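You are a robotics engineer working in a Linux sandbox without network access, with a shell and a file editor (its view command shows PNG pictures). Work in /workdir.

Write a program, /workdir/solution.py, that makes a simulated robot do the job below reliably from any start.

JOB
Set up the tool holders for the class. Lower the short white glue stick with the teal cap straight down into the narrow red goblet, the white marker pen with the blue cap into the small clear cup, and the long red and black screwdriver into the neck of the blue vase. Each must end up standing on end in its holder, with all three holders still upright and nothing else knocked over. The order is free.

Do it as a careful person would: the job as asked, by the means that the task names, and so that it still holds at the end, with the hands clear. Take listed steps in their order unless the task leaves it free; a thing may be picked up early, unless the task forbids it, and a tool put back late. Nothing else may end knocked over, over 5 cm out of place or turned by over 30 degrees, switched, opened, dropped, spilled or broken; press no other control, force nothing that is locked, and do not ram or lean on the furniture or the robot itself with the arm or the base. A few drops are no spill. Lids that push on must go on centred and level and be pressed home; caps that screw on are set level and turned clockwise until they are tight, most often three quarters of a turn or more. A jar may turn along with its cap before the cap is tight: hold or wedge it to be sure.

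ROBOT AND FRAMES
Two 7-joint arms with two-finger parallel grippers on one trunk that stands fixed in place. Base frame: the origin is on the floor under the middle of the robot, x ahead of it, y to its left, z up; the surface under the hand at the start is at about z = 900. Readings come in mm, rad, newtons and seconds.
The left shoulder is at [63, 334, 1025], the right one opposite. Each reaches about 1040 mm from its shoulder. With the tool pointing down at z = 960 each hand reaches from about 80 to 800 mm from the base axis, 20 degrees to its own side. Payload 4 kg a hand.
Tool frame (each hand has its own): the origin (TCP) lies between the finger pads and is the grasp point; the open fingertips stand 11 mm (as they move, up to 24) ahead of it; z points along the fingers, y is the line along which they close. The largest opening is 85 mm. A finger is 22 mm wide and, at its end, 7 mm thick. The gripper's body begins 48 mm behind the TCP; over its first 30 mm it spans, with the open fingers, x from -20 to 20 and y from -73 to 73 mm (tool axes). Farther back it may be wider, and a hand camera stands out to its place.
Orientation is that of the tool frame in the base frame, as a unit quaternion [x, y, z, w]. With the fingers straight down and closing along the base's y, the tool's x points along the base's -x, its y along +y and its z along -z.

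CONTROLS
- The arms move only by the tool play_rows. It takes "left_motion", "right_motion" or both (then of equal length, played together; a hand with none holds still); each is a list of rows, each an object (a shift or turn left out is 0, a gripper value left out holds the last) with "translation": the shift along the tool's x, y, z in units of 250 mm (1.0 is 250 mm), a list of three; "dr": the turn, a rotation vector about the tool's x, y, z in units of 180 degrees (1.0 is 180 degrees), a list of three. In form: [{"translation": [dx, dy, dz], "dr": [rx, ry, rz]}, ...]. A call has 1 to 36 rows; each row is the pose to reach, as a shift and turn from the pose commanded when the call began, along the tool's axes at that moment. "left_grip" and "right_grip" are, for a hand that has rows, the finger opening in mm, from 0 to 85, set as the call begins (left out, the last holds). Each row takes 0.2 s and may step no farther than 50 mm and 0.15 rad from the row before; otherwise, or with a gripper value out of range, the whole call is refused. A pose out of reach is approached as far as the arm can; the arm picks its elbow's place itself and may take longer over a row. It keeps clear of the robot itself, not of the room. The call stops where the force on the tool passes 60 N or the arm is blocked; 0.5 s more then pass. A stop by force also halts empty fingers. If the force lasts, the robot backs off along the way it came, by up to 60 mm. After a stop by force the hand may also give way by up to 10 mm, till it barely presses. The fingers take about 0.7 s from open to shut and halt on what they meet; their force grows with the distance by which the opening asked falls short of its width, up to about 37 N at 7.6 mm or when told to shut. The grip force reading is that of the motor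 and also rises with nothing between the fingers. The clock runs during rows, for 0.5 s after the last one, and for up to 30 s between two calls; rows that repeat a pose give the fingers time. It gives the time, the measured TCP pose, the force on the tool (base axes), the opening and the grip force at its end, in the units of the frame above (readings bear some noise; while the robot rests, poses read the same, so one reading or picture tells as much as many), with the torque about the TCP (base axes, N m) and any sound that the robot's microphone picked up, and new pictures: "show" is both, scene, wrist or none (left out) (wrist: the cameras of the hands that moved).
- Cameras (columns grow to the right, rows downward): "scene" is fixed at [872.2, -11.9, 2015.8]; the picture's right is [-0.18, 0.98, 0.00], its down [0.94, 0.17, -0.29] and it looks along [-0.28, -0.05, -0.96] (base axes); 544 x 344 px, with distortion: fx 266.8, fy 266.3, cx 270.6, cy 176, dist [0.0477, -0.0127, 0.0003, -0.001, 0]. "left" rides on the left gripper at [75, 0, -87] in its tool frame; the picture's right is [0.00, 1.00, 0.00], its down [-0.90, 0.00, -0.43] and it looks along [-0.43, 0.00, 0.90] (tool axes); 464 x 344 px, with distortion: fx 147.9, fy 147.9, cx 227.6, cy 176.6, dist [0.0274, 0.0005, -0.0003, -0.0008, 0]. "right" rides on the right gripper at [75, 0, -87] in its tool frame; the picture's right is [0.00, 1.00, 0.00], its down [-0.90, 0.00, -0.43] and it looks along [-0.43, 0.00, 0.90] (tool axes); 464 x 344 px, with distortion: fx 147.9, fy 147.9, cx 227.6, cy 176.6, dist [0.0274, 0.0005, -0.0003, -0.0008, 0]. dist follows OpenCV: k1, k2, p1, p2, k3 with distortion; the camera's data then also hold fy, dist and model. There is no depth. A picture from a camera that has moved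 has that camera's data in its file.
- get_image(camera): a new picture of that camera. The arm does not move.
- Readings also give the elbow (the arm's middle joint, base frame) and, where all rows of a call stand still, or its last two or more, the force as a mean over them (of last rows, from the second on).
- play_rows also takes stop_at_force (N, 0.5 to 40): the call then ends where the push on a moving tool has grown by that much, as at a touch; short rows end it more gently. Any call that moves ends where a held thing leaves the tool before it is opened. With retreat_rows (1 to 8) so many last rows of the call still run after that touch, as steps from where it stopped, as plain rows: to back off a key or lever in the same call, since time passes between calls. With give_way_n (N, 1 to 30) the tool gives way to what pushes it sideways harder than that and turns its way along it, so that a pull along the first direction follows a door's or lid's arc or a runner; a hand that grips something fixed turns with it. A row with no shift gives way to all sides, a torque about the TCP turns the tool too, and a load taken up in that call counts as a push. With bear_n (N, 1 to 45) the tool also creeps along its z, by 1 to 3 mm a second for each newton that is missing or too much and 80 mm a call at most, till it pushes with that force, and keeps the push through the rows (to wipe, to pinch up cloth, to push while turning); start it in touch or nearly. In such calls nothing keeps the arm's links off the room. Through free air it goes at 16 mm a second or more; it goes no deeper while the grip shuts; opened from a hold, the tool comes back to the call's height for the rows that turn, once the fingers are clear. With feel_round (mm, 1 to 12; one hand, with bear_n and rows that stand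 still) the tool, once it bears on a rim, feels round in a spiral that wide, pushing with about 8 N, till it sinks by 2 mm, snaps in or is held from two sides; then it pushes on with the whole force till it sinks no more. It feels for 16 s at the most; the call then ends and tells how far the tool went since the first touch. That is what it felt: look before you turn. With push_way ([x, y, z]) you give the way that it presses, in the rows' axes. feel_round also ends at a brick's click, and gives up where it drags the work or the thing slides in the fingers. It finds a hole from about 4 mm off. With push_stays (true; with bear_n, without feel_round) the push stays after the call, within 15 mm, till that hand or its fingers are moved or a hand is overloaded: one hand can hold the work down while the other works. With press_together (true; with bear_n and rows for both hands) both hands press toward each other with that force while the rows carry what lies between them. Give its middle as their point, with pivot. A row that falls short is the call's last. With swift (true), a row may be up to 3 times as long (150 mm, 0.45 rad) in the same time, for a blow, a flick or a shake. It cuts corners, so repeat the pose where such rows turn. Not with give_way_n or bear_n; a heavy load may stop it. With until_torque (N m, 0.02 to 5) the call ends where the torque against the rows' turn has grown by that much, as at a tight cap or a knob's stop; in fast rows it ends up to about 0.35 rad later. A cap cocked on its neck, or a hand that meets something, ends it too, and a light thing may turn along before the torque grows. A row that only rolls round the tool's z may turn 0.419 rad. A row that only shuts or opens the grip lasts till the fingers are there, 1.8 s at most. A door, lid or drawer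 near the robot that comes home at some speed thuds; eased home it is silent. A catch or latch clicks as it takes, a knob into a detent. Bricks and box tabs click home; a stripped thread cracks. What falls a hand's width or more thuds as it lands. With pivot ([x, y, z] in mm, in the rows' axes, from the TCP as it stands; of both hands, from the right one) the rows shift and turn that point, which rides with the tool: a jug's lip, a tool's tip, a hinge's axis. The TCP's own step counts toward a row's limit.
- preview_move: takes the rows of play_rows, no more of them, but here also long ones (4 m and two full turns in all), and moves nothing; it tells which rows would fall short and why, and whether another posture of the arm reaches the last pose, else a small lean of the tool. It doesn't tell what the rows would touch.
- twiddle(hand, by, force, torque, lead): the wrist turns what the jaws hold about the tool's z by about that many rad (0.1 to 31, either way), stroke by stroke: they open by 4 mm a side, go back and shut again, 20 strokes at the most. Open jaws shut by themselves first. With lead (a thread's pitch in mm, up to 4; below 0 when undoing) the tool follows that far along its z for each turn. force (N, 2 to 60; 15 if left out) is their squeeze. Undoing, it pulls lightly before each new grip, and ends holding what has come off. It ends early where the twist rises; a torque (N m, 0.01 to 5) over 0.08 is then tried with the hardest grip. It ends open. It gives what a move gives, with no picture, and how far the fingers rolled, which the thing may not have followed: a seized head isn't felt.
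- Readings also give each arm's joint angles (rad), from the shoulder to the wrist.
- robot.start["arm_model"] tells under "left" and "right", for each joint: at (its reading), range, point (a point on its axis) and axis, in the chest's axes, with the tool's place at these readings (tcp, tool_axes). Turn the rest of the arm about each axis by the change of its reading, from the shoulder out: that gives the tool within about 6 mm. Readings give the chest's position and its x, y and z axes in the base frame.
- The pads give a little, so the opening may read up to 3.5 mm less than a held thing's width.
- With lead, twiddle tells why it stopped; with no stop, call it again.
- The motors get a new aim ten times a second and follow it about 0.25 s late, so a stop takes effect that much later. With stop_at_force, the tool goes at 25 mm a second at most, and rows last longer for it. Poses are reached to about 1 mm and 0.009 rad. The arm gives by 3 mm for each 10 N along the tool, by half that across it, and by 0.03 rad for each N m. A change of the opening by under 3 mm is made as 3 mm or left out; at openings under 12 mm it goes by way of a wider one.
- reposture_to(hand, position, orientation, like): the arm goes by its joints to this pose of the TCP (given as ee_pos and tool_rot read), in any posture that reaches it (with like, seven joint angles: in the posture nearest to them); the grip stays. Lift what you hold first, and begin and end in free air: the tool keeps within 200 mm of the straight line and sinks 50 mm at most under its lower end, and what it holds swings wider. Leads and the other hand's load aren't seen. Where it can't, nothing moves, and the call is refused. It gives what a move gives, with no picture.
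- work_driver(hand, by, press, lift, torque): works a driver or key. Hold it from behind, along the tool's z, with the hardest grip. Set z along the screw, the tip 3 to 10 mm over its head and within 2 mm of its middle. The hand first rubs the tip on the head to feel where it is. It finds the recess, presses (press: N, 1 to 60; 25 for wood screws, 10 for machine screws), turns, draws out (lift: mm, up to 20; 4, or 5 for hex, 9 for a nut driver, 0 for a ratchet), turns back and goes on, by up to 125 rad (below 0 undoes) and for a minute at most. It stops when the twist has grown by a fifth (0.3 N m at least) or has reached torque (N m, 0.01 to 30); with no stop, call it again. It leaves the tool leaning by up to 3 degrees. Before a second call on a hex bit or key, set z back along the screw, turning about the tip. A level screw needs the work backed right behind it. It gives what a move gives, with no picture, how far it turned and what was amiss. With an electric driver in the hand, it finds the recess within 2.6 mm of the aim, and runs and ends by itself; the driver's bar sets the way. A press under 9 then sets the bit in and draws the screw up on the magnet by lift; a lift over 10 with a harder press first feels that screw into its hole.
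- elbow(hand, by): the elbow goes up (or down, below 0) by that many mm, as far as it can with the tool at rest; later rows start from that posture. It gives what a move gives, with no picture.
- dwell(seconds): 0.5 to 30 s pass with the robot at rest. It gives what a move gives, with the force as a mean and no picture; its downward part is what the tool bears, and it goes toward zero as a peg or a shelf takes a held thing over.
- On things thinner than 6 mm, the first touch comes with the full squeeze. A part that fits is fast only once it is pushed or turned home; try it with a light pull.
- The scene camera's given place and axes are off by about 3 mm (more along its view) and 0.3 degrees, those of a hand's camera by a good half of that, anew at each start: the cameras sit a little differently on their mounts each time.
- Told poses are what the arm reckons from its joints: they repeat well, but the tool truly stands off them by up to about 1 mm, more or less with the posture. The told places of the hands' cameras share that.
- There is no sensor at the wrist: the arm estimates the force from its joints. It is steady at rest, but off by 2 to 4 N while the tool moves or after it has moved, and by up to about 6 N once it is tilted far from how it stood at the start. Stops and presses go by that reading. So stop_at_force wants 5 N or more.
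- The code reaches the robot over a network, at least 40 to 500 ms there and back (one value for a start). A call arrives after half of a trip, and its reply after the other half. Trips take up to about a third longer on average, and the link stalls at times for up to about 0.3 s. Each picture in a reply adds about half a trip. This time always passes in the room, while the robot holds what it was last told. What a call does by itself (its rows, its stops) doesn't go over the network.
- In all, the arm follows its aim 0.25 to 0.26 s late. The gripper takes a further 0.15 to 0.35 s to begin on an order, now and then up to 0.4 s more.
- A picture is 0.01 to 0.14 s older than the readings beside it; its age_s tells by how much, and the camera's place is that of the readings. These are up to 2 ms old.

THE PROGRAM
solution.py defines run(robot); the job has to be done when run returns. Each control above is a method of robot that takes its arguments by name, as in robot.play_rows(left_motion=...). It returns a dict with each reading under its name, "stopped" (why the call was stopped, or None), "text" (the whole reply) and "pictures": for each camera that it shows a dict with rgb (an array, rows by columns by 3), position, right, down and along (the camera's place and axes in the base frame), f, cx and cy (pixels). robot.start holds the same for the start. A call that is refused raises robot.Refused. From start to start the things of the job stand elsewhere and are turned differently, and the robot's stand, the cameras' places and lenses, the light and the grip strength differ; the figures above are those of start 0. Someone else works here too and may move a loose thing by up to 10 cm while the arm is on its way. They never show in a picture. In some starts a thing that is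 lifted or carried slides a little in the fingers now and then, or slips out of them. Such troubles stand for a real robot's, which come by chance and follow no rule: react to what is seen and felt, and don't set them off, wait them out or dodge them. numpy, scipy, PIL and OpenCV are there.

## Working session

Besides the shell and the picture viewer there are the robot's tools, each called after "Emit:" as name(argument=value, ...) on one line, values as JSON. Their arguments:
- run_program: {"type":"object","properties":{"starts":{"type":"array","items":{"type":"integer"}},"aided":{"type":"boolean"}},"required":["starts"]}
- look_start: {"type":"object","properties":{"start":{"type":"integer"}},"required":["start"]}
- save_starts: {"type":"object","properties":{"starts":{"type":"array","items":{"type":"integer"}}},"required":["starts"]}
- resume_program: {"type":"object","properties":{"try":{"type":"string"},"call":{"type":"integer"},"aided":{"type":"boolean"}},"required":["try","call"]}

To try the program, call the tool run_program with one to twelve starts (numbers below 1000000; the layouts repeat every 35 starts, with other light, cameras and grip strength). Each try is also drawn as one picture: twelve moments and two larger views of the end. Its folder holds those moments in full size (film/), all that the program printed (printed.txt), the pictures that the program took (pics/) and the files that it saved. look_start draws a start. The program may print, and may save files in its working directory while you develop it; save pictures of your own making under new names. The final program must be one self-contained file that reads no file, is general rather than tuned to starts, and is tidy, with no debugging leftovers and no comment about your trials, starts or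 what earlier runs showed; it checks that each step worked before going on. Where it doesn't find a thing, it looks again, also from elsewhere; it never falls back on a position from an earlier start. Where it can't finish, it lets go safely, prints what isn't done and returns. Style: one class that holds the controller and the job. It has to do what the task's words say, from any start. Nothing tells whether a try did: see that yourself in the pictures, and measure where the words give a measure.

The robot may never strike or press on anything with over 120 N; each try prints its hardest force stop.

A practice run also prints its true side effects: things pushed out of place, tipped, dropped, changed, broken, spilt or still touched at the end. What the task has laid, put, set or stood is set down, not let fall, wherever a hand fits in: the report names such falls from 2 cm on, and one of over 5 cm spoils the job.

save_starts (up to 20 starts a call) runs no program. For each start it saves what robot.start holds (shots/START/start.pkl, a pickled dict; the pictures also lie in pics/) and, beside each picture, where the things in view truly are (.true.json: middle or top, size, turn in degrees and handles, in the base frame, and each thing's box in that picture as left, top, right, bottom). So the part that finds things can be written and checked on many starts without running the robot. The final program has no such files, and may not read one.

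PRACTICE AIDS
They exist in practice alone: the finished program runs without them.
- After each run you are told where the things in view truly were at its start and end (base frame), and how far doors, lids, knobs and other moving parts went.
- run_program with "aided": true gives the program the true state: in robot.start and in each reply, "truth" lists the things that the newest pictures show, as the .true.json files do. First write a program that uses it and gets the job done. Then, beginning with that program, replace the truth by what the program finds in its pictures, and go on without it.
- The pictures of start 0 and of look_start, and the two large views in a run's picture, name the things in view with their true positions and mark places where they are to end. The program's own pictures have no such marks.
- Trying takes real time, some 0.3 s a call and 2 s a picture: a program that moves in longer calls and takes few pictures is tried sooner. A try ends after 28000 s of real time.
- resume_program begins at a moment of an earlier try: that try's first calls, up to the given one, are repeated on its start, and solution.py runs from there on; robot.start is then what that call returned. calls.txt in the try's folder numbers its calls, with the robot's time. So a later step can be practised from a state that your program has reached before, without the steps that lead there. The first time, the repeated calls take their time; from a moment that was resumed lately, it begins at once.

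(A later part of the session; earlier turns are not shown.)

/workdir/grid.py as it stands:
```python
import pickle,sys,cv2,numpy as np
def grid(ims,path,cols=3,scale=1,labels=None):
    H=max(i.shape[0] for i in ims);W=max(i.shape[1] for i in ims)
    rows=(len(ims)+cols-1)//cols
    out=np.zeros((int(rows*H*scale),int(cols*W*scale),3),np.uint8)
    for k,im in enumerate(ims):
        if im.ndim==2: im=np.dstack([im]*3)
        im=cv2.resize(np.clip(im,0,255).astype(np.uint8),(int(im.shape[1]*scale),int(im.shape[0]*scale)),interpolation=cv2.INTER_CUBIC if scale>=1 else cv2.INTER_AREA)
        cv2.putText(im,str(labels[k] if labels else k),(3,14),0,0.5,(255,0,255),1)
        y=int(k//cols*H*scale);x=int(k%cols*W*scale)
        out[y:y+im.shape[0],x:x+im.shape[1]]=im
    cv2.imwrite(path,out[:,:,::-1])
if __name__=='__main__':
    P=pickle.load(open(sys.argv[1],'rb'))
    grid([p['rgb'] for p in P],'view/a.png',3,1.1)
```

```bash
cd /workdir && cat runs/007_start1/log.txt && wc -l src/*.py && cat build.sh
```

```text
    0    0 p2   CRASH Traceback (most recent call last):
  File "solution.py", line 1285, in run
    try: j.run()
         ~~~~~^^
  File "solution.py", line 1210, in run
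    self.survey()
    ~~~~~~~~~~~^^
  File "solution.py", line 875, in survey
    self.park()
    ~~~~~~~~~^^
  File "solution.py", line 853, in park
    raise RuntimeError("there is no room to park the arm")
RuntimeError: there is no room to park the arm

    0    0 p2   end
   65 src/a_head.py
  189 src/b_geo.py
  105 src/c_view.py
   34 src/collect.py
  242 src/d_find.py
   86 src/e_stereo.py
  541 src/j_job.py
   62 src/z_dev.py
 1324 total
#!/bin/bash
# build.sh dev|final
cd /workdir
if [ "$1" = final ]; then cat src/[a-y]_*.py > solution.py; else cat src/[a-z]_*.py > solution.py; fi
python3 -c "import solution" && wc -l solution.py
```

```bash
cd /workdir && cat src/a_head.py src/b_geo.py
```

```text
"""Stands a glue stick, a marker pen and a screwdriver on end in their holders.

Lengths are in mm and angles in rad, in the base frame unless said otherwise. Every thing of the
job is a solid of revolution; its pose is the pair (foot, axis), and s runs from foot to top.
"""
from itertools import product
from types import SimpleNamespace as Record

import cv2
import numpy as np
from scipy import ndimage
from scipy.spatial import cKDTree
from scipy.spatial.distance import cdist
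from scipy.spatial.transform import Rotation

TABLE = 900.0
UP = np.array([0.0, 0.0, 1.0])
HANDS = {"left": 1, "right": -1}

# outline: (s, radius) from foot to top; bands: (s where the band ends, its colour).
SHAPES = {
    "glue stick": Record(outline=[(0, 12.2), (97, 12.2)],
                         bands=[(59, "white"), (97, "teal")],
                         key=82, holds=(86,), rests=("standing", "lying"), lying_slope=0),
    "marker": Record(outline=[(0, 7), (8, 9), (135, 9)],
                     bands=[(8, "blue"), (88, "white"), (135, "blue")],
                     key=110, holds=(106, 29), rests=("lying",), lying_slope=0),
    "screwdriver": Record(outline=[(0, 3), (100, 3), (101, 12), (125, 12), (170, 15.5), (195, 15), (204, 9)],
                          bands=[(100, "steel"), (122, "coral"), (190, "black"), (204, "coral")],
                          key=111, holds=(168,), rests=("lying",), lying_slope=0),
    "goblet": Record(outline=[(0, 24), (8, 26), (16, 24), (28, 14), (60, 20), (95, 26), (122, 32.5)],
                     bands=[(122, "red")],
                     key=45, holds=(32, 55, 80), rests=("standing", "inverted", "lying"), lying_slope=0.055),
    "cup": Record(outline=[(0, 27), (85, 35.5)],
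                  bands=[(85, "clear")],
                  key=8, holds=(), rests=("standing",), lying_slope=0.1),
    "vase": Record(outline=[(0, 30), (15, 42), (38, 49), (60, 45), (80, 31), (100, 18), (120, 14), (154, 19.5)],
                   bands=[(154, "navy")],
                   key=100, holds=(), rests=("standing",), lying_slope=0),
}

# Middle and spread of log(R/G), log(B/G) and log(brightness), less those of the bench's wood.
# Steel and clear plastic have no tone of their own: they show as greyer than what is behind them.
TONES = {
    "teal": ((-0.90, 0.46, -0.45), (0.28, 0.20, 0.55)),
    "white": ((-0.24, 0.47, 0.10), (0.14, 0.16, 0.32)),
    "blue": ((-0.47, 0.93, -0.42), (0.16, 0.22, 0.55)),
    "navy": ((-0.55, 1.58, -0.75), (0.25, 0.40, 0.90)),
    "red": ((1.65, 0.15, -0.15), (0.55, 0.28, 0.80)),
    "coral": ((0.49, 0.40, -0.12), (0.22, 0.15, 0.45)),
    "black": ((-0.16, 0.42, -0.98), (0.14, 0.16, 0.38)),
}
GREY = np.float32([-0.5, 1, 0])

# Each tool, its holder, and how high above the bench the tool's lower end comes to rest in it.
PAIRS = [("glue stick", "goblet", 43), ("marker", "cup", 7), ("screwdriver", "vase", 8)]

CAMERA = np.array([75.0, 0.0, -87.0])
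LEAST_GAP = 10
PICK_RISE = 70
SPARE_OPENING = 22
RELEASE = 14
CELL = 7.0
MAP_CORNER = np.array([-250, -1200, TABLE])
MAP_SIZE = (215, 343, 85)


# ---------------------------------------------------------------- geometry

def unit(v):
    v = np.asarray(v, float)
    return v / np.maximum(np.linalg.norm(v, axis=-1, keepdims=True), 1e-9)


def level(heading):
    """The level unit vector with this heading."""
    return np.stack([np.cos(heading), np.sin(heading), np.zeros_like(heading, float)], -1)


def heading_of(v):
    return np.arctan2(v[..., 1], v[..., 0])


def tool_frame(heading, pitch, side=1):
    """Tool axes for fingers that point `pitch` below level; side 1 has the camera on top."""
    heading, pitch, side = np.broadcast_arrays(heading, pitch, side)
    cos, sin = np.cos(pitch)[..., None], np.sin(pitch)[..., None]
    z = level(heading) * cos - UP * sin
    x = (level(heading) * sin + UP * cos) * side[..., None]
    return np.stack([x, np.cross(z, x), z], -1)


def combinations(*values):
    return [grid.ravel() for grid in np.meshgrid(*values, indexing="ij")]


def length_of(name):
    return SHAPES[name].outline[-1][0]


def radius_at(name, s):
    return np.interp(s, *zip(*SHAPES[name].outline))


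def point_at(pose, s):
    return pose[0] + np.multiply.outer(s, pose[1])


def middle_of(name, pose):
    return point_at(pose, length_of(name) / 2)


def moved(name, before, after):
    """How far the end of the thing that moved most lies apart in two poses."""
    ends = [0, length_of(name)]
    return np.linalg.norm(point_at(after, ends) - point_at(before, ends), axis=1).max()


def distance_to(name, pose, points):
    """About how far the points lie outside the thing."""
    offset = points - pose[0]
    s = offset @ pose[1]
    inside = np.clip(s, 0, length_of(name))
    out = np.sqrt(np.maximum((offset ** 2).sum(-1) - s ** 2, 0)) - radius_at(name, inside)
    return np.hypot(np.maximum(out, 0), s - inside)


# ---------------------------------------------------------------- the arm's model

def make_arm(model, chest):
    axes = unit(model["axis"])
    arm = Record(at=np.array(model["at"]), limits=np.array(model["range"]).T, axes=axes,
                 points=np.array(model["point"]) + chest, tcp=np.array(model["tcp"]) + chest,
                 frame=Rotation.from_matrix(np.array(model["tool_axes"]).T).as_matrix(),
                 cross=np.array([np.cross(np.eye(3), axis) for axis in axes]))
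    tcp, frame, joints, axes = (value[0] for value in forward(arm, np.zeros(7)))
    arm.signs = np.sign(axes.sum(1))
    arm.zero_frame = frame
    arm.shoulder = np.array([*joints[0, :2], joints[1, 2]])
    arm.links = np.diff([joints[1, 2], joints[3, 2], joints[5, 2], tcp[2]])
    return arm


def forward(arm, q):
    """TCP, tool axes, joint places and joint axes for rows of joint angles."""
    turn = (np.atleast_2d(q) - arm.at)[:, :, None, None]
    frame, shift = np.tile(np.eye(3), (len(turn), 1, 1)), 0
    joints, axes = [], []
    for j, cross in enumerate(arm.cross):
        joints.append(frame @ arm.points[j] + shift)
        axes.append(frame @ arm.axes[j])
        frame = frame @ (np.eye(3) + np.sin(turn[:, j]) * cross + (1 - np.cos(turn[:, j])) * (cross @ cross))
        shift = joints[-1] - frame @ arm.points[j]
    return frame @ arm.tcp + shift, frame @ arm.frame, np.stack(joints, 1), np.stack(axes, 1)


def settle(arm, q, tcp, frame, rounds=4):
    """Moves the joint angles the least way that reaches the poses; also tells which are reached."""
    for left in range(rounds, -1, -1):
        at, axes_now, joints, axes = forward(arm, q)
        turn = Rotation.from_matrix(frame @ axes_now.transpose(0, 2, 1)).as_rotvec()
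        error = np.hstack([(tcp - at) / 300, turn])
        if left:
            slope = np.concatenate([np.cross(axes, at[:, None] - joints) / 300, axes], 2)
            normal = slope.transpose(0, 2, 1) @ slope + 0.002 * np.eye(6)
            q = np.clip(q + (slope @ np.linalg.solve(normal, error[..., None]))[..., 0],
                        arm.limits[0] + 0.06, arm.limits[1] - 0.06)
    return q, np.linalg.norm(error, axis=1) < 0.003


def postures(arm, tcp, frame):
    """Elbow-up joint angles that reach the poses, and the index of the pose that each reaches."""
    upper, fore, hand = arm.links
    index, swivel, flip = combinations(np.arange(len(tcp)), np.radians([0, -20, 20, -45, 45]), [1, -1])
    reach = tcp[index] - hand * frame[index, :, 2] - arm.shoulder
    span = np.linalg.norm(reach, axis=1, keepdims=True)
    along = reach / span
    normal = unit(np.cross(UP, along))
    normal = normal * np.cos(swivel)[:, None] + np.cross(along, normal) * np.sin(swivel)[:, None]
    cos = np.clip((upper ** 2 + span ** 2 - fore ** 2) / (2 * upper * span), -1, 1)
    first = along * cos + np.cross(along, normal) * np.sqrt(1 - cos ** 2)
    second = unit(reach - upper * first)

    def ball(m, sign):
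        return [np.arctan2(sign * m[:, 1, 2], sign * m[:, 0, 2]), sign * np.arccos(np.clip(m[:, 2, 2], -1, 1)),
                np.arctan2(sign * m[:, 2, 1], -sign * m[:, 2, 0])]

    shoulder, elbow = (np.stack([np.cross(normal, z), normal, z], -1) for z in (first, second))
    wrist = elbow.transpose(0, 2, 1) @ frame[index] @ arm.zero_frame.T
    bend = np.arccos(np.clip((first * second).sum(1), -1, 1))
    q = np.stack([*ball(shoulder, np.where(shoulder[:, 2, 0] > 0, -1, 1)), bend, *ball(wrist, flip)], 1) * arm.signs
    fits = (bend > 0.3) & ((q > arm.limits[0] + 0.08) & (q < arm.limits[1] - 0.08)).all(1)
    q, index = q[fits], index[fits]
    if len(q):
        q, fits = settle(arm, q, tcp[index], frame[index], 3)
        q, index = q[fits], index[fits]
    return q, index


def fingertip(opening):
    """How far the fingertips stand ahead of the TCP."""
    return np.sqrt(57.5 ** 2 - (opening / 2 - 5.5) ** 2) - 33


def hand_balls(opening):
    """Balls (x, y, z, radius in the tool frame) that cover the wrist, the camera and the gripper's body."""
    balls = [(0, 0, -310, 60), (0, 0, -260, 52), (0, 0, -215, 50), (0, 0, -175, 50), (0, 0, -140, 46),
             (0, 0, -110, 44), (72, 0, -100, 26), (50, 0, -125, 30), (0, 0, -80, 38)]
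    for side in (1, -1):
        balls += [(0, side * (41 + opening / 9), -64, 26), (0, side * 35, -90, 28),
                  (0, side * (opening / 2 + 14), fingertip(opening) - 47, 19)]
    return np.array(balls, float)


def finger_balls(opening):
    return np.array([(x, side * (opening / 2 + 3.5), fingertip(opening) - back, 5.5)
                     for side in (1, -1) for x in (-7, 7) for back in (4, 14, 25)])


def load_balls(name, grip):
    s = np.linspace(5, length_of(name) - 5, 8)
    return np.c_[point_at(grip, s), radius_at(name, s) + 2]


def arm_balls(arm, q, tool_balls):
    """Middles and radii of the balls that cover the whole arm, for rows of joint angles."""
    tcp, frame, joints, _ = forward(arm, q)
    part = np.linspace(0, 1, 6)[:, None]
    middles = [joints[:, None, 1] * (1 - part[1:]) + joints[:, None, 3] * part[1:],
               joints[:, None, 3] * (1 - part[1:-1]) + joints[:, None, 5] * part[1:-1],
               tcp[:, None] + tool_balls[:, :3] @ frame.transpose(0, 2, 1)]
    return np.concatenate(middles, 1), np.r_[[58] * 4, 68, [54] * 4, tool_balls[:, 3]]


def tool_poses(grip, pose):
    """The tool's poses, all round the thing's axis, that give it this pose when it is held so.

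    A grip is the thing's pose in the tool frame.
    """
    def axes(axis, closing):
        third = unit(np.cross(axis, closing))
        return np.stack(np.broadcast_arrays(axis, np.cross(third, axis), third), -1)

    first = unit(np.cross(pose[1], UP if abs(pose[1][2]) < 0.9 else [1, 0, 0]))
    closing = Rotation.from_rotvec(np.outer(np.radians(np.arange(0, 360, 12)), pose[1])).apply(first)
    frames = axes(pose[1], closing) @ axes(grip[1], [0, 1, 0]).T
    frames = frames[frames[:, 2, 2] < 0.05]
    return pose[0] - frames @ grip[0], frames


def fingertip_height(tcp, frame, opening):
    """How high the lowest corner of the fingers is above the bench."""
    return (tcp[..., 2] + frame[..., 2, 2] * fingertip(opening) - abs(frame[..., 2, 0]) * 11
            - abs(frame[..., 2, 1]) * (opening / 2 + 7) - TABLE)
```

```bash
cd /workdir && cat src/c_view.py src/d_find.py
```

```text
# ---------------------------------------------------------------- pictures

def project(view, points):
    """Pixel (column, row) and depth of points."""
    seen = (points - view.eye) @ view.matrix.T
    return seen[..., :2] / np.maximum(seen[..., 2:], 1), seen[..., 2]


def rays(view):
    """The step along each pixel's line of sight for 1 mm of depth."""
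    rows, columns = np.indices(view.valid.shape)
    return np.dstack([columns, rows, np.ones_like(rows)]) @ np.linalg.inv(view.matrix).T


def sample(image, pixels):
    """Interpolated values of the image at the pixels, 0 outside of it."""
    flat = pixels.reshape(-1, 2)
    padded = np.zeros((len(flat) // 1024 + 1, 1024, 2), np.float32)
    padded.reshape(-1, 2)[:len(flat)] = np.clip(flat, -9, 9999)
    values = cv2.remap(image, padded, None, cv2.INTER_LINEAR)
    return values.reshape(-1, *image.shape[2:])[:len(flat)].reshape(pixels.shape[:-1] + image.shape[2:])


def cover(mask, view, corners):
    """Marks in the mask the pixels that the convex hull of the corners takes up."""
    pixels, depth = project(view, corners)
    if (depth > 5).sum() > 2:
        hull = cv2.convexHull(np.round(np.clip(pixels[depth > 5], -9999, 9999) * 8).astype(np.int32))
        cv2.fillConvexPoly(mask, hull, 1, shift=3)


def gripper_parts(opening):
    """Corners, in the tool frame, of the convex parts of the gripper that its own camera sees."""
    half, tip = opening / 2, fingertip(opening)
    slabs = [(11, [(half, tip), (half + 8, tip), (half + 10, tip - 38), (half, tip - 38)]),
             (13.5, [(half + 2, tip - 50), (half + 6, tip - 22), (half + 14, tip - 22), (half + 31, tip - 48)]),
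             (19.5, [(half + 1, tip - 42), (half + 8, tip - 38), (half + 14, tip - 46), (20, -84), (5, -76)]),
             (13.5, [(half + 19, tip - 50), (half + 26, tip - 44), (half + 33, tip - 50), (68, -88), (50, -88)]),
             (21, [(0, -65), (22, -65), (30, -90), (0, -90)]),
             (37, [(0, -62), (9, -62), (17, -72), (30, -110), (0, -110)])]
    return [np.array([(x, side * y, z) for x in (-wide, wide) for y, z in outline])
            for wide, outline in slabs for side in (1, -1)]


def make_view(picture, in_the_way):
    """The picture without distortion, with its colours told against those of the wooden bench.

    in_the_way lists convex parts of the robot; the pixels that they hide are not valid.
    """
    inner = np.array([[picture["f"], 0, picture["cx"] - 0.5], [0, picture["fy"], picture["cy"] - 0.5], [0, 0, 1]])
    axes = np.linalg.svd([picture["right"], picture["down"], picture["along"]])
    height, width = picture["rgb"].shape[:2]
    maps = cv2.initUndistortRectifyMap(inner, np.array(picture["dist"], float), None, inner, (width, height),
                                       cv2.CV_32FC1)
    rgb = np.clip(cv2.remap(picture["rgb"].astype(np.float32), *maps, cv2.INTER_CUBIC,
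                            borderMode=cv2.BORDER_REPLICATE), 0, 255)
    view = Record(eye=np.array(picture["position"], float), matrix=inner @ axes[0] @ axes[2], focal=picture["f"],
                  rgb=rgb)
    hidden = np.zeros((height, width), np.uint8)
    for corners in in_the_way:
        cover(hidden, view, corners)
    inside = (maps[0] > 1) & (maps[0] < width - 2) & (maps[1] > 1) & (maps[1] < height - 2)
    view.valid = (inside & (cv2.dilate(hidden, np.ones((5, 5), np.uint8)) == 0)).astype(np.float32)

    red, green, blue = cv2.split(np.log(cv2.GaussianBlur(rgb, (0, 0), 0.6) + 12))
    tone = np.dstack([red - green, blue - green, np.maximum(np.maximum(red, green), blue)])
    wooden = (view.valid > 0) & (abs(tone[..., 0] - 0.3) < 0.2) & (abs(tone[..., 1] + 0.6) < 0.3) & (green > 4.2)
    view.wood = np.median(tone[wooden], 0) if wooden.sum() > 500 else np.float32([0.3, -0.6, 5.3])
    view.tone = tone - view.wood
    return view


def robot_parts(arms, reading, camera):
    """The convex parts of the robot that may hide things from this camera."""
    spokes = unit([(x, y, z) for x in (-1, 0, 1) for y in (-1, 0, 1) for z in (-1, 0, 1)])
    parts = []
    for hand, arm in arms.items():
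        opening = reading[hand + "_width"]
        tool_balls = np.zeros((0, 4)) if hand == camera else np.vstack([hand_balls(opening), finger_balls(opening)])
        middles, radii = arm_balls(arm, reading[hand + "_joint angles"], tool_balls)
        parts += [middle + radius * spokes for middle, radius in zip(middles[0], radii)]
        if hand == camera:
            turn = Rotation.from_quat(reading[hand + "_tool_rot"])
            parts += [turn.apply(part) + reading[hand + "_ee_pos"] for part in gripper_parts(opening)]
    return parts


def thing_parts(name, pose, margin):
    """The convex parts of a thing, grown by a margin."""
    first = unit(np.cross(pose[1], [0.6, 0.7, 0.3]))
    spokes = Rotation.from_rotvec(np.outer(np.arange(16) * np.pi / 8, pose[1])).apply(first)
    s, radius = np.array(SHAPES[name].outline, float).T
    s[[0, -1]] += [-margin, margin]
    rings = point_at(pose, s)[:, None] + (radius[:, None, None] + margin) * spokes
    return list(np.concatenate([rings[:-1], rings[1:]], 1))


def without(view, parts):
    """The view with the pixels that these convex parts take up made invalid."""
    hidden = np.zeros(view.valid.shape, np.uint8)
    for corners in parts:
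        cover(hidden, view, corners)
    return Record(**{**vars(view), "valid": view.valid * (hidden == 0)})


# ---------------------------------------------------------------- finding things

def likeness(colour, tone):
    middle, spread = np.float32(TONES[colour])
    return np.exp(-0.5 * np.maximum((((tone - middle) / spread) ** 2).sum(-1) - 1, 0))


def edge_evidence(colour, inner, outer):
    """How much (0 to 1) two tones look like the inside and outside of a part of this colour."""
    if colour in TONES:
        return likeness(colour, inner) * (1 - 0.85 * likeness(colour, outer))
    greyer = (inner - outer) @ GREY
    if colour == "steel":
        return np.interp(greyer, [0.04, 0.2, 0.7, 1], [0, 1, 1, 0])
    return (np.interp(greyer, [0.02, 0.08, 0.3, 0.42], [0, 1, 1, 0]) * np.interp(outer @ GREY, [0.12, 0.3], [1, 0])
            * np.interp(inner[..., 2] - outer[..., 2], [-0.4, -0.22, 0.1, 0.25], [0, 1, 1, 0]))


def band_at(name, s):
    return np.searchsorted([end for end, _ in SHAPES[name].bands[:-1]], s)


def band_evidence(name, band, inner, outer):
    """edge_evidence for rows of tones, each by the colour of its band."""
    evidence = np.zeros(inner.shape[:-1], np.float32)
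    for i, (_, colour) in enumerate(SHAPES[name].bands):
        evidence[band == i] = edge_evidence(colour, inner[band == i], outer[band == i])
    return evidence


def lying_pose(name):
    """The height of the foot's middle and the axis' slope when the thing lies on its side."""
    s, radius = np.array(SHAPES[name].outline, float).T
    slope = SHAPES[name].lying_slope
    return (radius * np.cos(slope) - s * np.sin(slope)).max(), slope


def resting_axes(name):
    """The axes with which the thing can rest on the bench, and the heights of its foot for each."""
    height, slope = lying_pose(name)
    axes = {"standing": [UP], "inverted": [-UP],
            "lying": level(np.radians(np.arange(0, 360, 10))) * np.cos(slope) + UP * np.sin(slope)}
    heights = {"standing": 0, "inverted": length_of(name), "lying": height}
    rests = SHAPES[name].rests
    return [(np.array(axes[rest]), TABLE + heights[rest]) for rest in rests]


def rough_scores(name, feet, axes, views, slack=6):
    """How well many poses agree with the pictures, judged by a few points in and round each."""
    length = length_of(name)
    s = np.r_[np.linspace(0.04, 0.96, 9).repeat(2), 0, 1] * length
    side, end = np.r_[np.tile([1, -1], 9), 0, 0], np.r_[np.zeros(18), -1, 1]
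    radius, band = radius_at(name, s), band_at(name, s)
    total, weight = np.zeros((2, len(s), len(feet)), np.float32)
    for view in views:
        sight = feet + axes * length / 2 - view.eye
        across = unit(np.cross(axes, sight))
        beyond = np.cross(axes, across) * np.sign((sight * axes).sum(1, keepdims=True))
        out = side[:, None, None] * across + end[:, None, None] * beyond
        pixels = [project(view, feet + np.multiply.outer(s + way * end, axes)
                          + np.maximum(radius + way, 0)[:, None, None] * out)[0] for way in (-slack, slack)]
        seen = sample(view.valid, pixels[0]) * sample(view.valid, pixels[1])
        seen *= np.minimum(2.5 * view.focal / np.linalg.norm(sight, axis=1), 1.5)
        total += seen * band_evidence(name, band, *(sample(view.tone, p) for p in pixels))
        weight += seen
    shares = [(total[band == i].sum(0) / (weight[band == i] + 0.3).sum(0) + 0.03) ** np.mean(band == i)
              for i in set(band)]
    return np.prod(shares, 0)


def contour(name, pose, eye):
    """Points of the outline and of the bands' borders that are seen from the eye.

    With each come the way along the contour, a way out of its band, and that band.
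    """
    foot, axis = pose
    height = (eye - foot) @ axis
    toward = eye - foot - height * axis
    off = max(np.linalg.norm(toward), 1e-3)
    toward = unit(toward + 1e-4 * np.cross(axis, [0.6, 0.8, 0.1]))
    length = length_of(name)
    profile = np.array([(0, 0), *SHAPES[name].outline, (length, 0)], float)
    steps = unit(np.diff(profile, axis=0))

    def facing(s, radius, angle, step):
        return step[..., 0] * (off * np.cos(angle) - radius) - step[..., 1] * (height - s)

    s = np.arange(1.5, length, 3.0)
    step = steps[np.searchsorted(profile[:, 0], s) - 1]
    cos = (radius_at(name, s) + step[:, 1] / step[:, 0] * (height - s)) / off
    # Rows: s, angle round the axis, (ds, dr, round) along the contour, (ds, dr) outward.
    rows = [(at, sign * np.arccos(c), *d, 0, -d[1], d[0])
            for at, c, d in zip(s, cos, step) if abs(c) < 1 for sign in (1, -1)]
    for (at, radius), before, after in zip(profile[1:-1], steps, steps[1:]):
        if before[0] * after[1] < before[1] * after[0]:
            angles = np.arange(0, 2 * np.pi, 3 / radius)
            rim = facing(at, radius, angles, before) * facing(at, radius, angles, after) < 0
            rows += [(at, angle, 0, 0, 1, *unit(before - after)) for angle in angles[rim]]
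    outline_rows = len(rows)
    for at, _ in SHAPES[name].bands[:-1]:
        angles = np.linspace(-1, 1, 7)
        front = facing(at, radius_at(name, at), angles, np.array([1.0, 0])) > 0.25 * np.hypot(off, height - at)
        rows += [(at + 0.01, angle, 0, 0, 1, -1, 0) for angle in angles[front]]
    s, angle, *ways = np.array(rows).T[..., None]
    radial = toward * np.cos(angle) + np.cross(axis, toward) * np.sin(angle)
    points = foot + s * axis + radius_at(name, s) * radial
    along = ways[0] * axis + ways[1] * radial + ways[2] * np.cross(axis, radial)
    outward = ways[3] * axis + ways[4] * radial

    travel = np.arange(-length, length, 4.0)
    probes = points[:, None] + unit(eye - points)[:, None] * travel[:, None] - foot
    up = probes @ axis
    within = (up > 0.5) & (up < length - 0.5) & ((probes ** 2).sum(2) - up ** 2 < (radius_at(name, up) - 0.7) ** 2)
    within[outline_rows:, travel < 3] = False
    seen = ~within.any(1)
    return points[seen], along[seen], outward[seen], band_at(name, s[seen, 0])


def contour_edges(name, pose, view, reach):
    """Where the picture has the edges that belong to the contour, looking `reach` pixels either way.

    Gives per contour point: its place, how its offset changes with its place, the offset of the
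    edge in pixels, how sure that is (0 to 1), its band, and the whole contour's number of points.
    """
    points, along, outward, band = contour(name, pose, view.eye)
    pixels, depth = project(view, points)
    normal = unit(project(view, points + along)[0] - pixels)[:, ::-1] * [1, -1]
    normal *= np.sign((normal * (project(view, points + outward)[0] - pixels)).sum(1, keepdims=True))
    offsets = np.arange(-round(2 * reach) - 4, round(2 * reach) + 5) / 2
    line = pixels[:, None] + normal[:, None] * offsets[:, None]
    valid = sample(view.valid, line) > 0.99
    seen = valid[:, abs(offsets) <= 2].all(1) & (depth > 15)
    tone, rgb, valid = sample(view.tone, line[seen]), sample(view.rgb, line[seen]), valid[seen]
    evidence = band_evidence(name, band[seen], tone[:, :-8], tone[:, 8:]) * valid[:, :-8] * valid[:, 8:]
    strength = np.linalg.norm(rgb[:, 2:-6] - rgb[:, 6:-2], axis=2)
    weight = np.sqrt(evidence) * strength ** 3 * np.exp(-2 * (offsets[4:-4] / reach) ** 2) + 1e-9
    weight /= weight.sum(1, keepdims=True)
    slope = (normal @ view.matrix[:2] - (normal * pixels).sum(1, keepdims=True) * view.matrix[2]) / depth[:, None]
    return points[seen], slope[seen], weight @ offsets[4:-4], (weight * evidence).sum(1), band[seen], len(seen)


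def fit_pose(name, pose, views, freedom, frame=np.eye(3), pivot=None, search=8.0):
    """Draws the pose onto the edges in the pictures, from up to `search` mm away.

    freedom gives the shifts along and the turns about the frame's axes that are to be expected.
    The result has the pose, its score (0 to 1) and how many whole contours' worth was in sight.
    """
    pivot = middle_of(name, pose) if pivot is None else pivot
    stiffness = np.diag(1 / np.maximum(freedom, 1e-4) ** 2)
    change, now = np.zeros(6), pose
    for span in search * np.array([1, 1, 0.7, 0.5, 0.35, 0.25, 0, 0, 0]):
        normal, pull = stiffness.copy(), -stiffness @ change
        sure_of, seen_of, sighted = *np.zeros((2, len(SHAPES[name].bands))), 0.0
        for view in views:
            scale = view.focal / np.linalg.norm(middle_of(name, now) - view.eye)
            points, slope, offset, sure, band, count = contour_edges(name, now, view, max(span * scale, 2.5))
            rows = np.hstack([slope @ frame, np.cross(points - pivot - frame @ change[:3], slope) @ frame])
            weight = 0.3 * sure / (1 + (offset / max(span * scale / 2, 1)) ** 2)
            normal += rows.T @ (rows * weight[:, None])
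            pull += rows.T @ (1.3 * offset * weight)
            np.add.at(sure_of, band, scale * sure * np.exp(-0.5 * (offset / max(1.2, 1.2 * scale)) ** 2))
            np.add.at(seen_of, band, scale)
            sighted += len(band) / max(count, 1)
        change += np.linalg.solve(normal, pull)
        turn = Rotation.from_rotvec(frame @ change[3:])
        now = pivot + frame @ change[:3] + turn.apply(pose[0] - pivot), turn.apply(pose[1])
    score = np.prod((sure_of / (seen_of + 1e-6) + 0.02) ** (seen_of / (seen_of.sum() + 1e-6))) * (sighted > 0.15)
    return Record(pose=now, score=score, sighted=sighted)


def fit_resting(name, pose, views, search=8.0):
    return fit_pose(name, pose, views, [30, 30, 0.8, 0, 0, 0.3], search=search)


def find_resting(name, views, middle=(0, 0), within=1150, tries=6):
    """The best fits of the thing at rest on the bench within this distance of a place."""
    x, y = combinations(*[np.arange(-within, within, 6.0)] * 2)
    cells = np.stack([x + middle[0], y + middle[1], 0 * x], 1)[np.hypot(x, y) < within]
    cells = cells[(cells[:, 0] > -150) & (np.linalg.norm(cells, axis=1) > 220)]
    key, colour = SHAPES[name].key, SHAPES[name].bands[band_at(name, SHAPES[name].key)][1]
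    feet, axes = [], []
    for ways, height in resting_axes(name):
        spots = cells + UP * (height + key * ways[0, 2])
        total, weight = np.zeros((2, len(spots)))
        for view in views:
            pixels = project(view, spots)[0]
            total += sample(key_map(view, colour) * view.valid, pixels)
            weight += sample(view.valid, pixels)
        share = total / (weight + 0.5)
        spots = spots[np.argsort(-share)[:min((share > 0.25).sum(), min(3000, 30000 // len(ways)))]]
        feet.append((spots[:, None] - key * ways).reshape(-1, 3))
        axes.append(np.tile(ways, (len(spots), 1)))
    feet, axes = np.concatenate(feet), np.concatenate(axes)
    scores, fits = rough_scores(name, feet, axes, views), []
    least = 0.55 * scores.max(initial=0.2)
    while len(fits) < tries and scores.max(initial=0) > least:
        best = scores.argmax()
        fits.append(fit_resting(name, (feet[best], axes[best]), views))
        fits[-1].rough = scores[best]
        scores[(np.linalg.norm(feet + key * axes - point_at((feet[best], axes[best]), key), axis=1) < 30)
               & (axes @ axes[best] > 0.9)] = 0
    return sorted(fits, key=lambda fit: -fit.score)


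def fit_held(name, pose, view, tcp, frame):
    """The best fit of a thing between the fingers, where it may have slid or swung from this pose."""
    pinch = point_at(pose, (tcp + 14 * frame[:, 2] - pose[0]) @ pose[1])
    swing, slide, shift = combinations(np.radians(np.arange(-88, 89, 4)), np.arange(-36, 37, 6), [-8, -4, 0, 4, 8])
    turn = Rotation.from_rotvec(np.outer(swing, frame[:, 1]))
    feet = pinch + turn.apply(point_at(pose, slide) + np.outer(shift, np.cross(pose[1], frame[:, 1])) - pinch)
    axes = turn.apply(pose[1])
    best = (rough_scores(name, feet, axes, [view], 3) - 0.1 * abs(swing) - 0.001 * (abs(slide) + abs(shift))).argmax()
    same, moved = (fit_pose(name, start, [view], [5, 2, 5, 0.02, 0.15, 0.02], frame, pinch, 5)
                   for start in (pose, (feet[best], axes[best])))
    return moved if moved.score > same.score + 0.06 else same


def fit_stowed(name, holder, holder_pose, depth, views):
    """The best fit of a tool that stands in its holder, with its lower end at this depth."""
    if holder != "cup":
        views = [without(view, thing_parts(holder, holder_pose, 1)) for view in views]
    mouth, room = point_at(holder_pose, length_of(holder)), radius_at(holder, length_of(holder)) - 9
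    x, y, foot_x, foot_y, rise = combinations(*[np.linspace(-room, room, 9)] * 2, *[[-0.5, 0, 0.5]] * 2, [-8, 0, 8])
    feet = point_at(holder_pose, depth + rise) + room * np.stack([foot_x, foot_y, 0 * x], 1)
    axes = unit(mouth + np.stack([x, y, 0 * x], 1) - feet)
    fits = []
    for feet, axes in ((feet, axes), (feet + length_of(name) * axes, -axes))[:len(SHAPES[name].holds)]:
        best = rough_scores(name, feet, axes, views, 4).argmax()
        fits.append(fit_pose(name, (feet[best], axes[best]), views, [6, 6, 6, 0.1, 0.1, 0.1], pivot=mouth))
    return max(fits, key=lambda fit: fit.score)


def key_map(view, colour):
    """How much each pixel looks like this colour."""
    if colour in TONES:
        return likeness(colour, view.tone)
    grey = cv2.GaussianBlur(view.tone @ GREY, (0, 0), 1.5)
    wooden = np.float32(abs(grey) < 0.2)
    around = cv2.blur(grey * wooden, (71, 71)) / (cv2.blur(wooden, (71, 71)) + 0.01)
    return np.float32(np.interp(grey - around, [0.02, 0.08, 0.33, 0.45], [0, 1, 1, 0]))
```

```bash
cd /workdir && cat src/e_stereo.py src/z_dev.py dev.py
```

```text
# ---------------------------------------------------------------- what stands on the bench

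def depth_map(view, others):
    """Depth of the pixels that show something standing above the bench, 0 elsewhere."""
    size = view.valid.shape[::-1]
    back = np.linalg.inv(view.matrix)

    def mismatch(normal, distance):
        costs = []
        for other in others:
            warp = other.matrix @ (np.eye(3) + np.outer(view.eye - other.eye, normal) / distance) @ back
            moved = cv2.warpPerspective(other.detail, warp, size, flags=cv2.INTER_LINEAR | cv2.WARP_INVERSE_MAP)
            cost = cv2.transform(cv2.absdiff(moved, view.detail), np.float32([[1, 1, 1, 4]]))
            costs.append(cv2.blur(np.minimum(cost, 1.5), (7, 7)))
        best, second = costs[0], np.full_like(costs[0], 1.5)
        for cost in costs[1:]:
            best, second = np.minimum(best, cost), np.minimum(second, np.maximum(best, cost))
        return (best + second) / 2

    nearness = np.linspace(1 / 1500, 1 / 140, 90)
    costs = np.array([mismatch(view.matrix[2], 1 / near) for near in nearness])
    best = np.clip(costs.argmin(0), 1, len(nearness) - 2)
    before, cost, after = (np.take_along_axis(costs, best[None] + step, 0)[0] for step in (-1, 0, 1))
    between = np.clip((before - after) / (2 * (before + after - 2 * cost) + 1e-6), -0.5, 0.5)
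    depth = 1 / np.interp(best + between, np.arange(len(nearness)), nearness)
    texture = cv2.blur(np.minimum(abs(view.detail[..., :3]).sum(2), 1.5), (7, 7))
    sure = (cost < 0.55 * texture) & (texture > 0.3) & (cost < 0.75 * mismatch(UP, TABLE - view.eye[2]))
    return np.where(sure & view.edges, depth, 0).astype(np.float32)


def standing_points(views):
    """Points on the edges of what stands on the bench, each confirmed from another place."""
    for view in views:
        smooth = cv2.GaussianBlur(view.rgb, (0, 0), 0.8) / np.exp(view.wood[2])
        detail = smooth - cv2.GaussianBlur(smooth, (0, 0), 3)
        detail /= np.sqrt(cv2.GaussianBlur((detail ** 2).sum(2), (0, 0), 3) + 0.05 ** 2)[..., None]
        view.detail = np.dstack([detail, cv2.erode(view.valid, np.ones((5, 5)))])
        slope = np.sqrt(sum((cv2.Sobel(smooth, -1, *way) ** 2).sum(2) for way in ((1, 0), (0, 1))))
        view.edges = (slope > 0.2) & (slope > 0.7 * cv2.dilate(slope, np.ones((3, 3)))) & (view.detail[..., 3] > 0)
    depths = []
    for view in views:
        apart = [np.linalg.norm(other.eye - view.eye) for other in views]
        others = [views[i] for i in np.argsort(apart) if 25 < apart[i] < 260][:4]
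        depths.append(depth_map(view, others) if len(others) > 1 else np.zeros_like(view.valid))
    found = []
    for view, depth in zip(views, depths):
        points = view.eye + rays(view)[depth > 0] * depth[depth > 0, None]
        points = points[points[:, 2] > TABLE + 12]
        votes = np.zeros(len(points))
        for other, its_depth in zip(views, depths):
            pixels, expected = project(other, points)
            votes += abs(sample(its_depth, pixels.round()) - expected) < 0.02 * expected
        found.append(points[votes >= 2])
    points = np.concatenate(found)
    return points[cKDTree(points).query(points, [14])[0][:, 0] < 16]


def map_cells():
    return MAP_CORNER + CELL * np.dstack([*np.indices(MAP_SIZE[:2]), np.zeros(MAP_SIZE[:2])])


def distance_field(points, closed):
    """Distances from all that lies under the points or over the closed cells of the map."""
    heights = np.where(closed, np.inf, -1)
    index = np.round((points - MAP_CORNER) / CELL).astype(int)
    index = index[((index[:, :2] >= 0) & (index[:, :2] < MAP_SIZE[:2])).all(1)]
    # What is seen to be tall may go on beyond the top of the pictures.
    np.maximum.at(heights, (index[:, 0], index[:, 1]), np.where(index[:, 2] * CELL > 300, np.inf, index[:, 2]))
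    return CELL * ndimage.distance_transform_edt(np.arange(MAP_SIZE[2]) > heights[..., None]).astype(np.float32)


def bare_bench(views):
    """For each cell of the map, how far the bare wood reaches all round it."""
    wooden, seen = np.zeros((2, *MAP_SIZE[:2]))
    for view in views:
        pixels = project(view, map_cells())[0]
        wooden += sample(view.valid * (abs(view.tone) < [0.14, 0.2, 0.6]).all(2), pixels)
        seen += sample(view.valid, pixels)
    return CELL * ndimage.distance_transform_edt(wooden > 0.6 * seen + 0.5)


def look_up(grid, points):
    index = np.moveaxis((points - MAP_CORNER) / CELL, -1, 0)[:grid.ndim]
    return ndimage.map_coordinates(grid, index, order=1, mode="nearest")


# ---- development hooks
import pickle as _pk, time as _tm, traceback as _tb, builtins as _bi
_N={'glue stick':'glue stick','marker':'marker pen','screwdriver':'cross screwdriver','goblet':'faceted goblet','cup':'rinsing cup','vase':'fluted vase'}
_D=Record(pics=[],T={},log=[],job=None,t0=_tm.time(),extra={},fits=[])
def print(*a):
    _D.log.append('%5.0f %4.0f p%-3d '%(_D.job.reading['time'],_tm.time()-_D.t0,len(_D.pics)-1)+' '.join(map(str,a)))
def _r(x,n=0): return np.round(np.asarray(x,float),n).tolist() if n else np.round(x).astype(int).tolist()
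def _err(name,pose):
    t=_D.T.get(_N[name])
    s='at %s tilt %.0f'%(_r(middle_of(name,pose)),np.degrees(np.arccos(np.clip(pose[1][2],-1,1))))
    return s+(' ERR %s truetilt %s'%(_r(middle_of(name,pose)-t['centre'],1),t['tilt']) if t else '')
class _Rob:
    def __init__(s,r): s.r=r; s.start=r.start; s.Refused=r.Refused
    def __getattr__(s,k):
        def f(**a):
            r=getattr(s.r,k)(**a)
            if k=='get_image':
                _D.T.update({t['name']:t for t in r.get('truth',[]) if t['name'] in _N.values()})
                j=_D.job;c=a['camera']
                _D.pics.append(dict(r['pictures'][c],cam=c,T=dict(_D.T),poses=dict(j.poses),load=j.load and Record(**vars(j.load)),state={k:v for k,v in j.reading.items() if k not in('pictures','arm_model','truth')}))
            else:
                ex=[l for l in r['text'].split('\n') if l and not l.startswith(('time','left_','right_','chest'))]
                if r.get('stopped') or ex: print('  !!',k,r.get('stopped'),ex,r.get(_D.job.hand+'_ft_force'),r.get(_D.job.hand+'_width'))
            return r
        return f
def _wrap(obj,k,after):
    g=obj[k] if isinstance(obj,dict) else getattr(obj,k)
    def f(*a,**kw):
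        r=g(*a,**kw); after(r,*a,**kw); return r
    if isinstance(obj,dict): obj[k]=f
    else: setattr(obj,k,f)
_G=globals()
_wrap(_G,'standing_points',lambda r,*a:_D.extra.update(points=r))
_wrap(_G,'fit_resting',lambda r,*a,**k:_D.fits.append('%.2f/%.1f'%(r.score,r.sighted)))
def _fl():
    s=' '.join(_D.fits[:5]);_D.fits.clear();return s
_wrap(_G,'fit_held',lambda r,n,*a,**k:print('  held %.2f/%.2f'%(r.score,r.sighted),_err(n,r.pose),'moved %.1f'%moved(n,a[0],r.pose),'w',_D.job.opening(_D.job.hand)))
_wrap(_G,'fit_stowed',lambda r,n,*a,**k:print('  stowedfit %.2f/%.2f'%(r.score,r.sighted),_err(n,r.pose)))
_wrap(_G,'find_resting',lambda r,n,v,*a,**k:(not a) and (print(' find',n,len(v),[round(float(f.score),2) for f in r[:4]],r and _err(n,r[0].pose)),_fl()))
_wrap(HolderJob,'spot',lambda r,s,n,v,*a,**k:print('  spot',n,r,len(v),_fl(),_err(n,s.poses[n])))
def _pl(r,s,n,*a,**k):
    if r is None: print(' plan',n,None); return
    d=lambda st:'h%.0f p%.0f c%.1f'%(np.degrees(heading_of(st.frame[:,2])),np.degrees(np.arcsin(-np.clip(st.frame[2,2],-1,1))),st.cost)
    print(' plan',n,r.hand,'hold',r.hold,'slant %.0f'%np.degrees(r.slant),'pick',d(r.pick),'put',d(r.put),r.goal.into,_r(r.goal.pose[0]),'cost %.1f'%r.cost)
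_wrap(HolderJob,'plan',_pl)
def _sl(r,s,tcp,frame,*a,**k):
    e=s.tool()[0]-tcp
    if k or np.linalg.norm(e)>2: print('  slide',_r(tcp),'off',_r(e,1),'rot %.3f'%Rotation.from_matrix(s.tool()[1].T@frame).magnitude(),'F',s.reading[s.hand+'_ft_force'],'q',_r(s.joints(s.hand),2))
_wrap(HolderJob,'slide',_sl)
_wrap(HolderJob,'set_fingers',lambda r,s,o,*a,**k:o<20 and print('  grip',s.opening(s.hand),s.reading[s.hand+'_grip_force']))
def run(robot):
    j=_D.job=HolderJob(_Rob(robot));st=robot.start
    _D.T.update({t['name']:t for t in st.get('truth',[])});T0=dict(_D.T)
    _D.pics+=[dict(p,cam=c,T=T0,poses={},load=None,state={k:v for k,v in st.items() if k not in('pictures','arm_model','truth')}) for c,p in st['pictures'].items()]
    try: j.run()
    except Exception: print('CRASH',_tb.format_exc())
    print('end')
    open('log.txt','w').write('\n'.join(_D.log)+'\n')
    _pk.dump(dict(pics=_D.pics,truth=T0,arms=j.arms,start={k:v for k,v in st.items()},**_D.extra),open('pics.pkl','wb'))
    _bi.print('\n'.join(l[:150] for l in _D.log if any(w in l for w in('Setback','CRASH','Not done','!!'))))
import glob,pickle,time,sys,os
for f in sorted(glob.glob('/workdir/src/[a-y]_*.py')): exec(compile(open(f).read(),f,'exec'))
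from grid import grid
NAMES={'glue stick':'glue stick','marker':'marker pen','screwdriver':'cross screwdriver','goblet':'faceted goblet','cup':'rinsing cup','vase':'fluted vase'}
def true_pose(name,T):
    t=T.get(NAMES[name])
    if t is None: return None
    c=np.array(t['centre']);L=length_of(name)
    if name=='marker' and t['tilt']==0: u=level(np.radians(t['yaw']))
    elif name=='screwdriver': u=unit(np.array(t['handles'][0])-c) if t['tilt'] else -level(np.radians(t['yaw']))
    elif t['tilt']==0: u=UP
    elif t['tilt']==180: u=-UP
    else: return None
    if abs(u[2])==1 and t['foot_top_z'][0]==900: c[2]=900+L/2
    return c-u*L/2,u
def load(run):
    D=pickle.load(open(f'{run}/pics.pkl','rb'))
    V=[make_view(p,robot_parts(D['arms'],p['state'],p['cam'])) for p in D['pics']]
    for v,p in zip(V,D['pics']): v.cam=p['cam']
    return V,D['truth']
SURV=sorted(glob.glob('/workdir/runs/00[56]_*'))
def topview(P,V,lo=(100,-700),hi=(1200,1000),res=2.5):
    X,Y=np.meshgrid(np.arange(hi[0],lo[0],-res),np.arange(hi[1],lo[1],-res),indexing='ij')
    im=sample(V.rgb,project(V,np.dstack([X,Y,X*0+900]))[0]).mean(2,keepdims=True).repeat(3,2)*0.7
    P=P[np.argsort(P[:,2])]
    col=cv2.applyColorMap((np.sqrt(np.clip((P[:,2]-900)/400,0,1))*255).astype(np.uint8)[:,None],cv2.COLORMAP_JET)[:,0,::-1]
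    for p,c in zip(P,col): cv2.circle(im,(int((hi[1]-p[1])/res),int((hi[0]-p[0])/res)),1,c.tolist(),-1)
    return im
```

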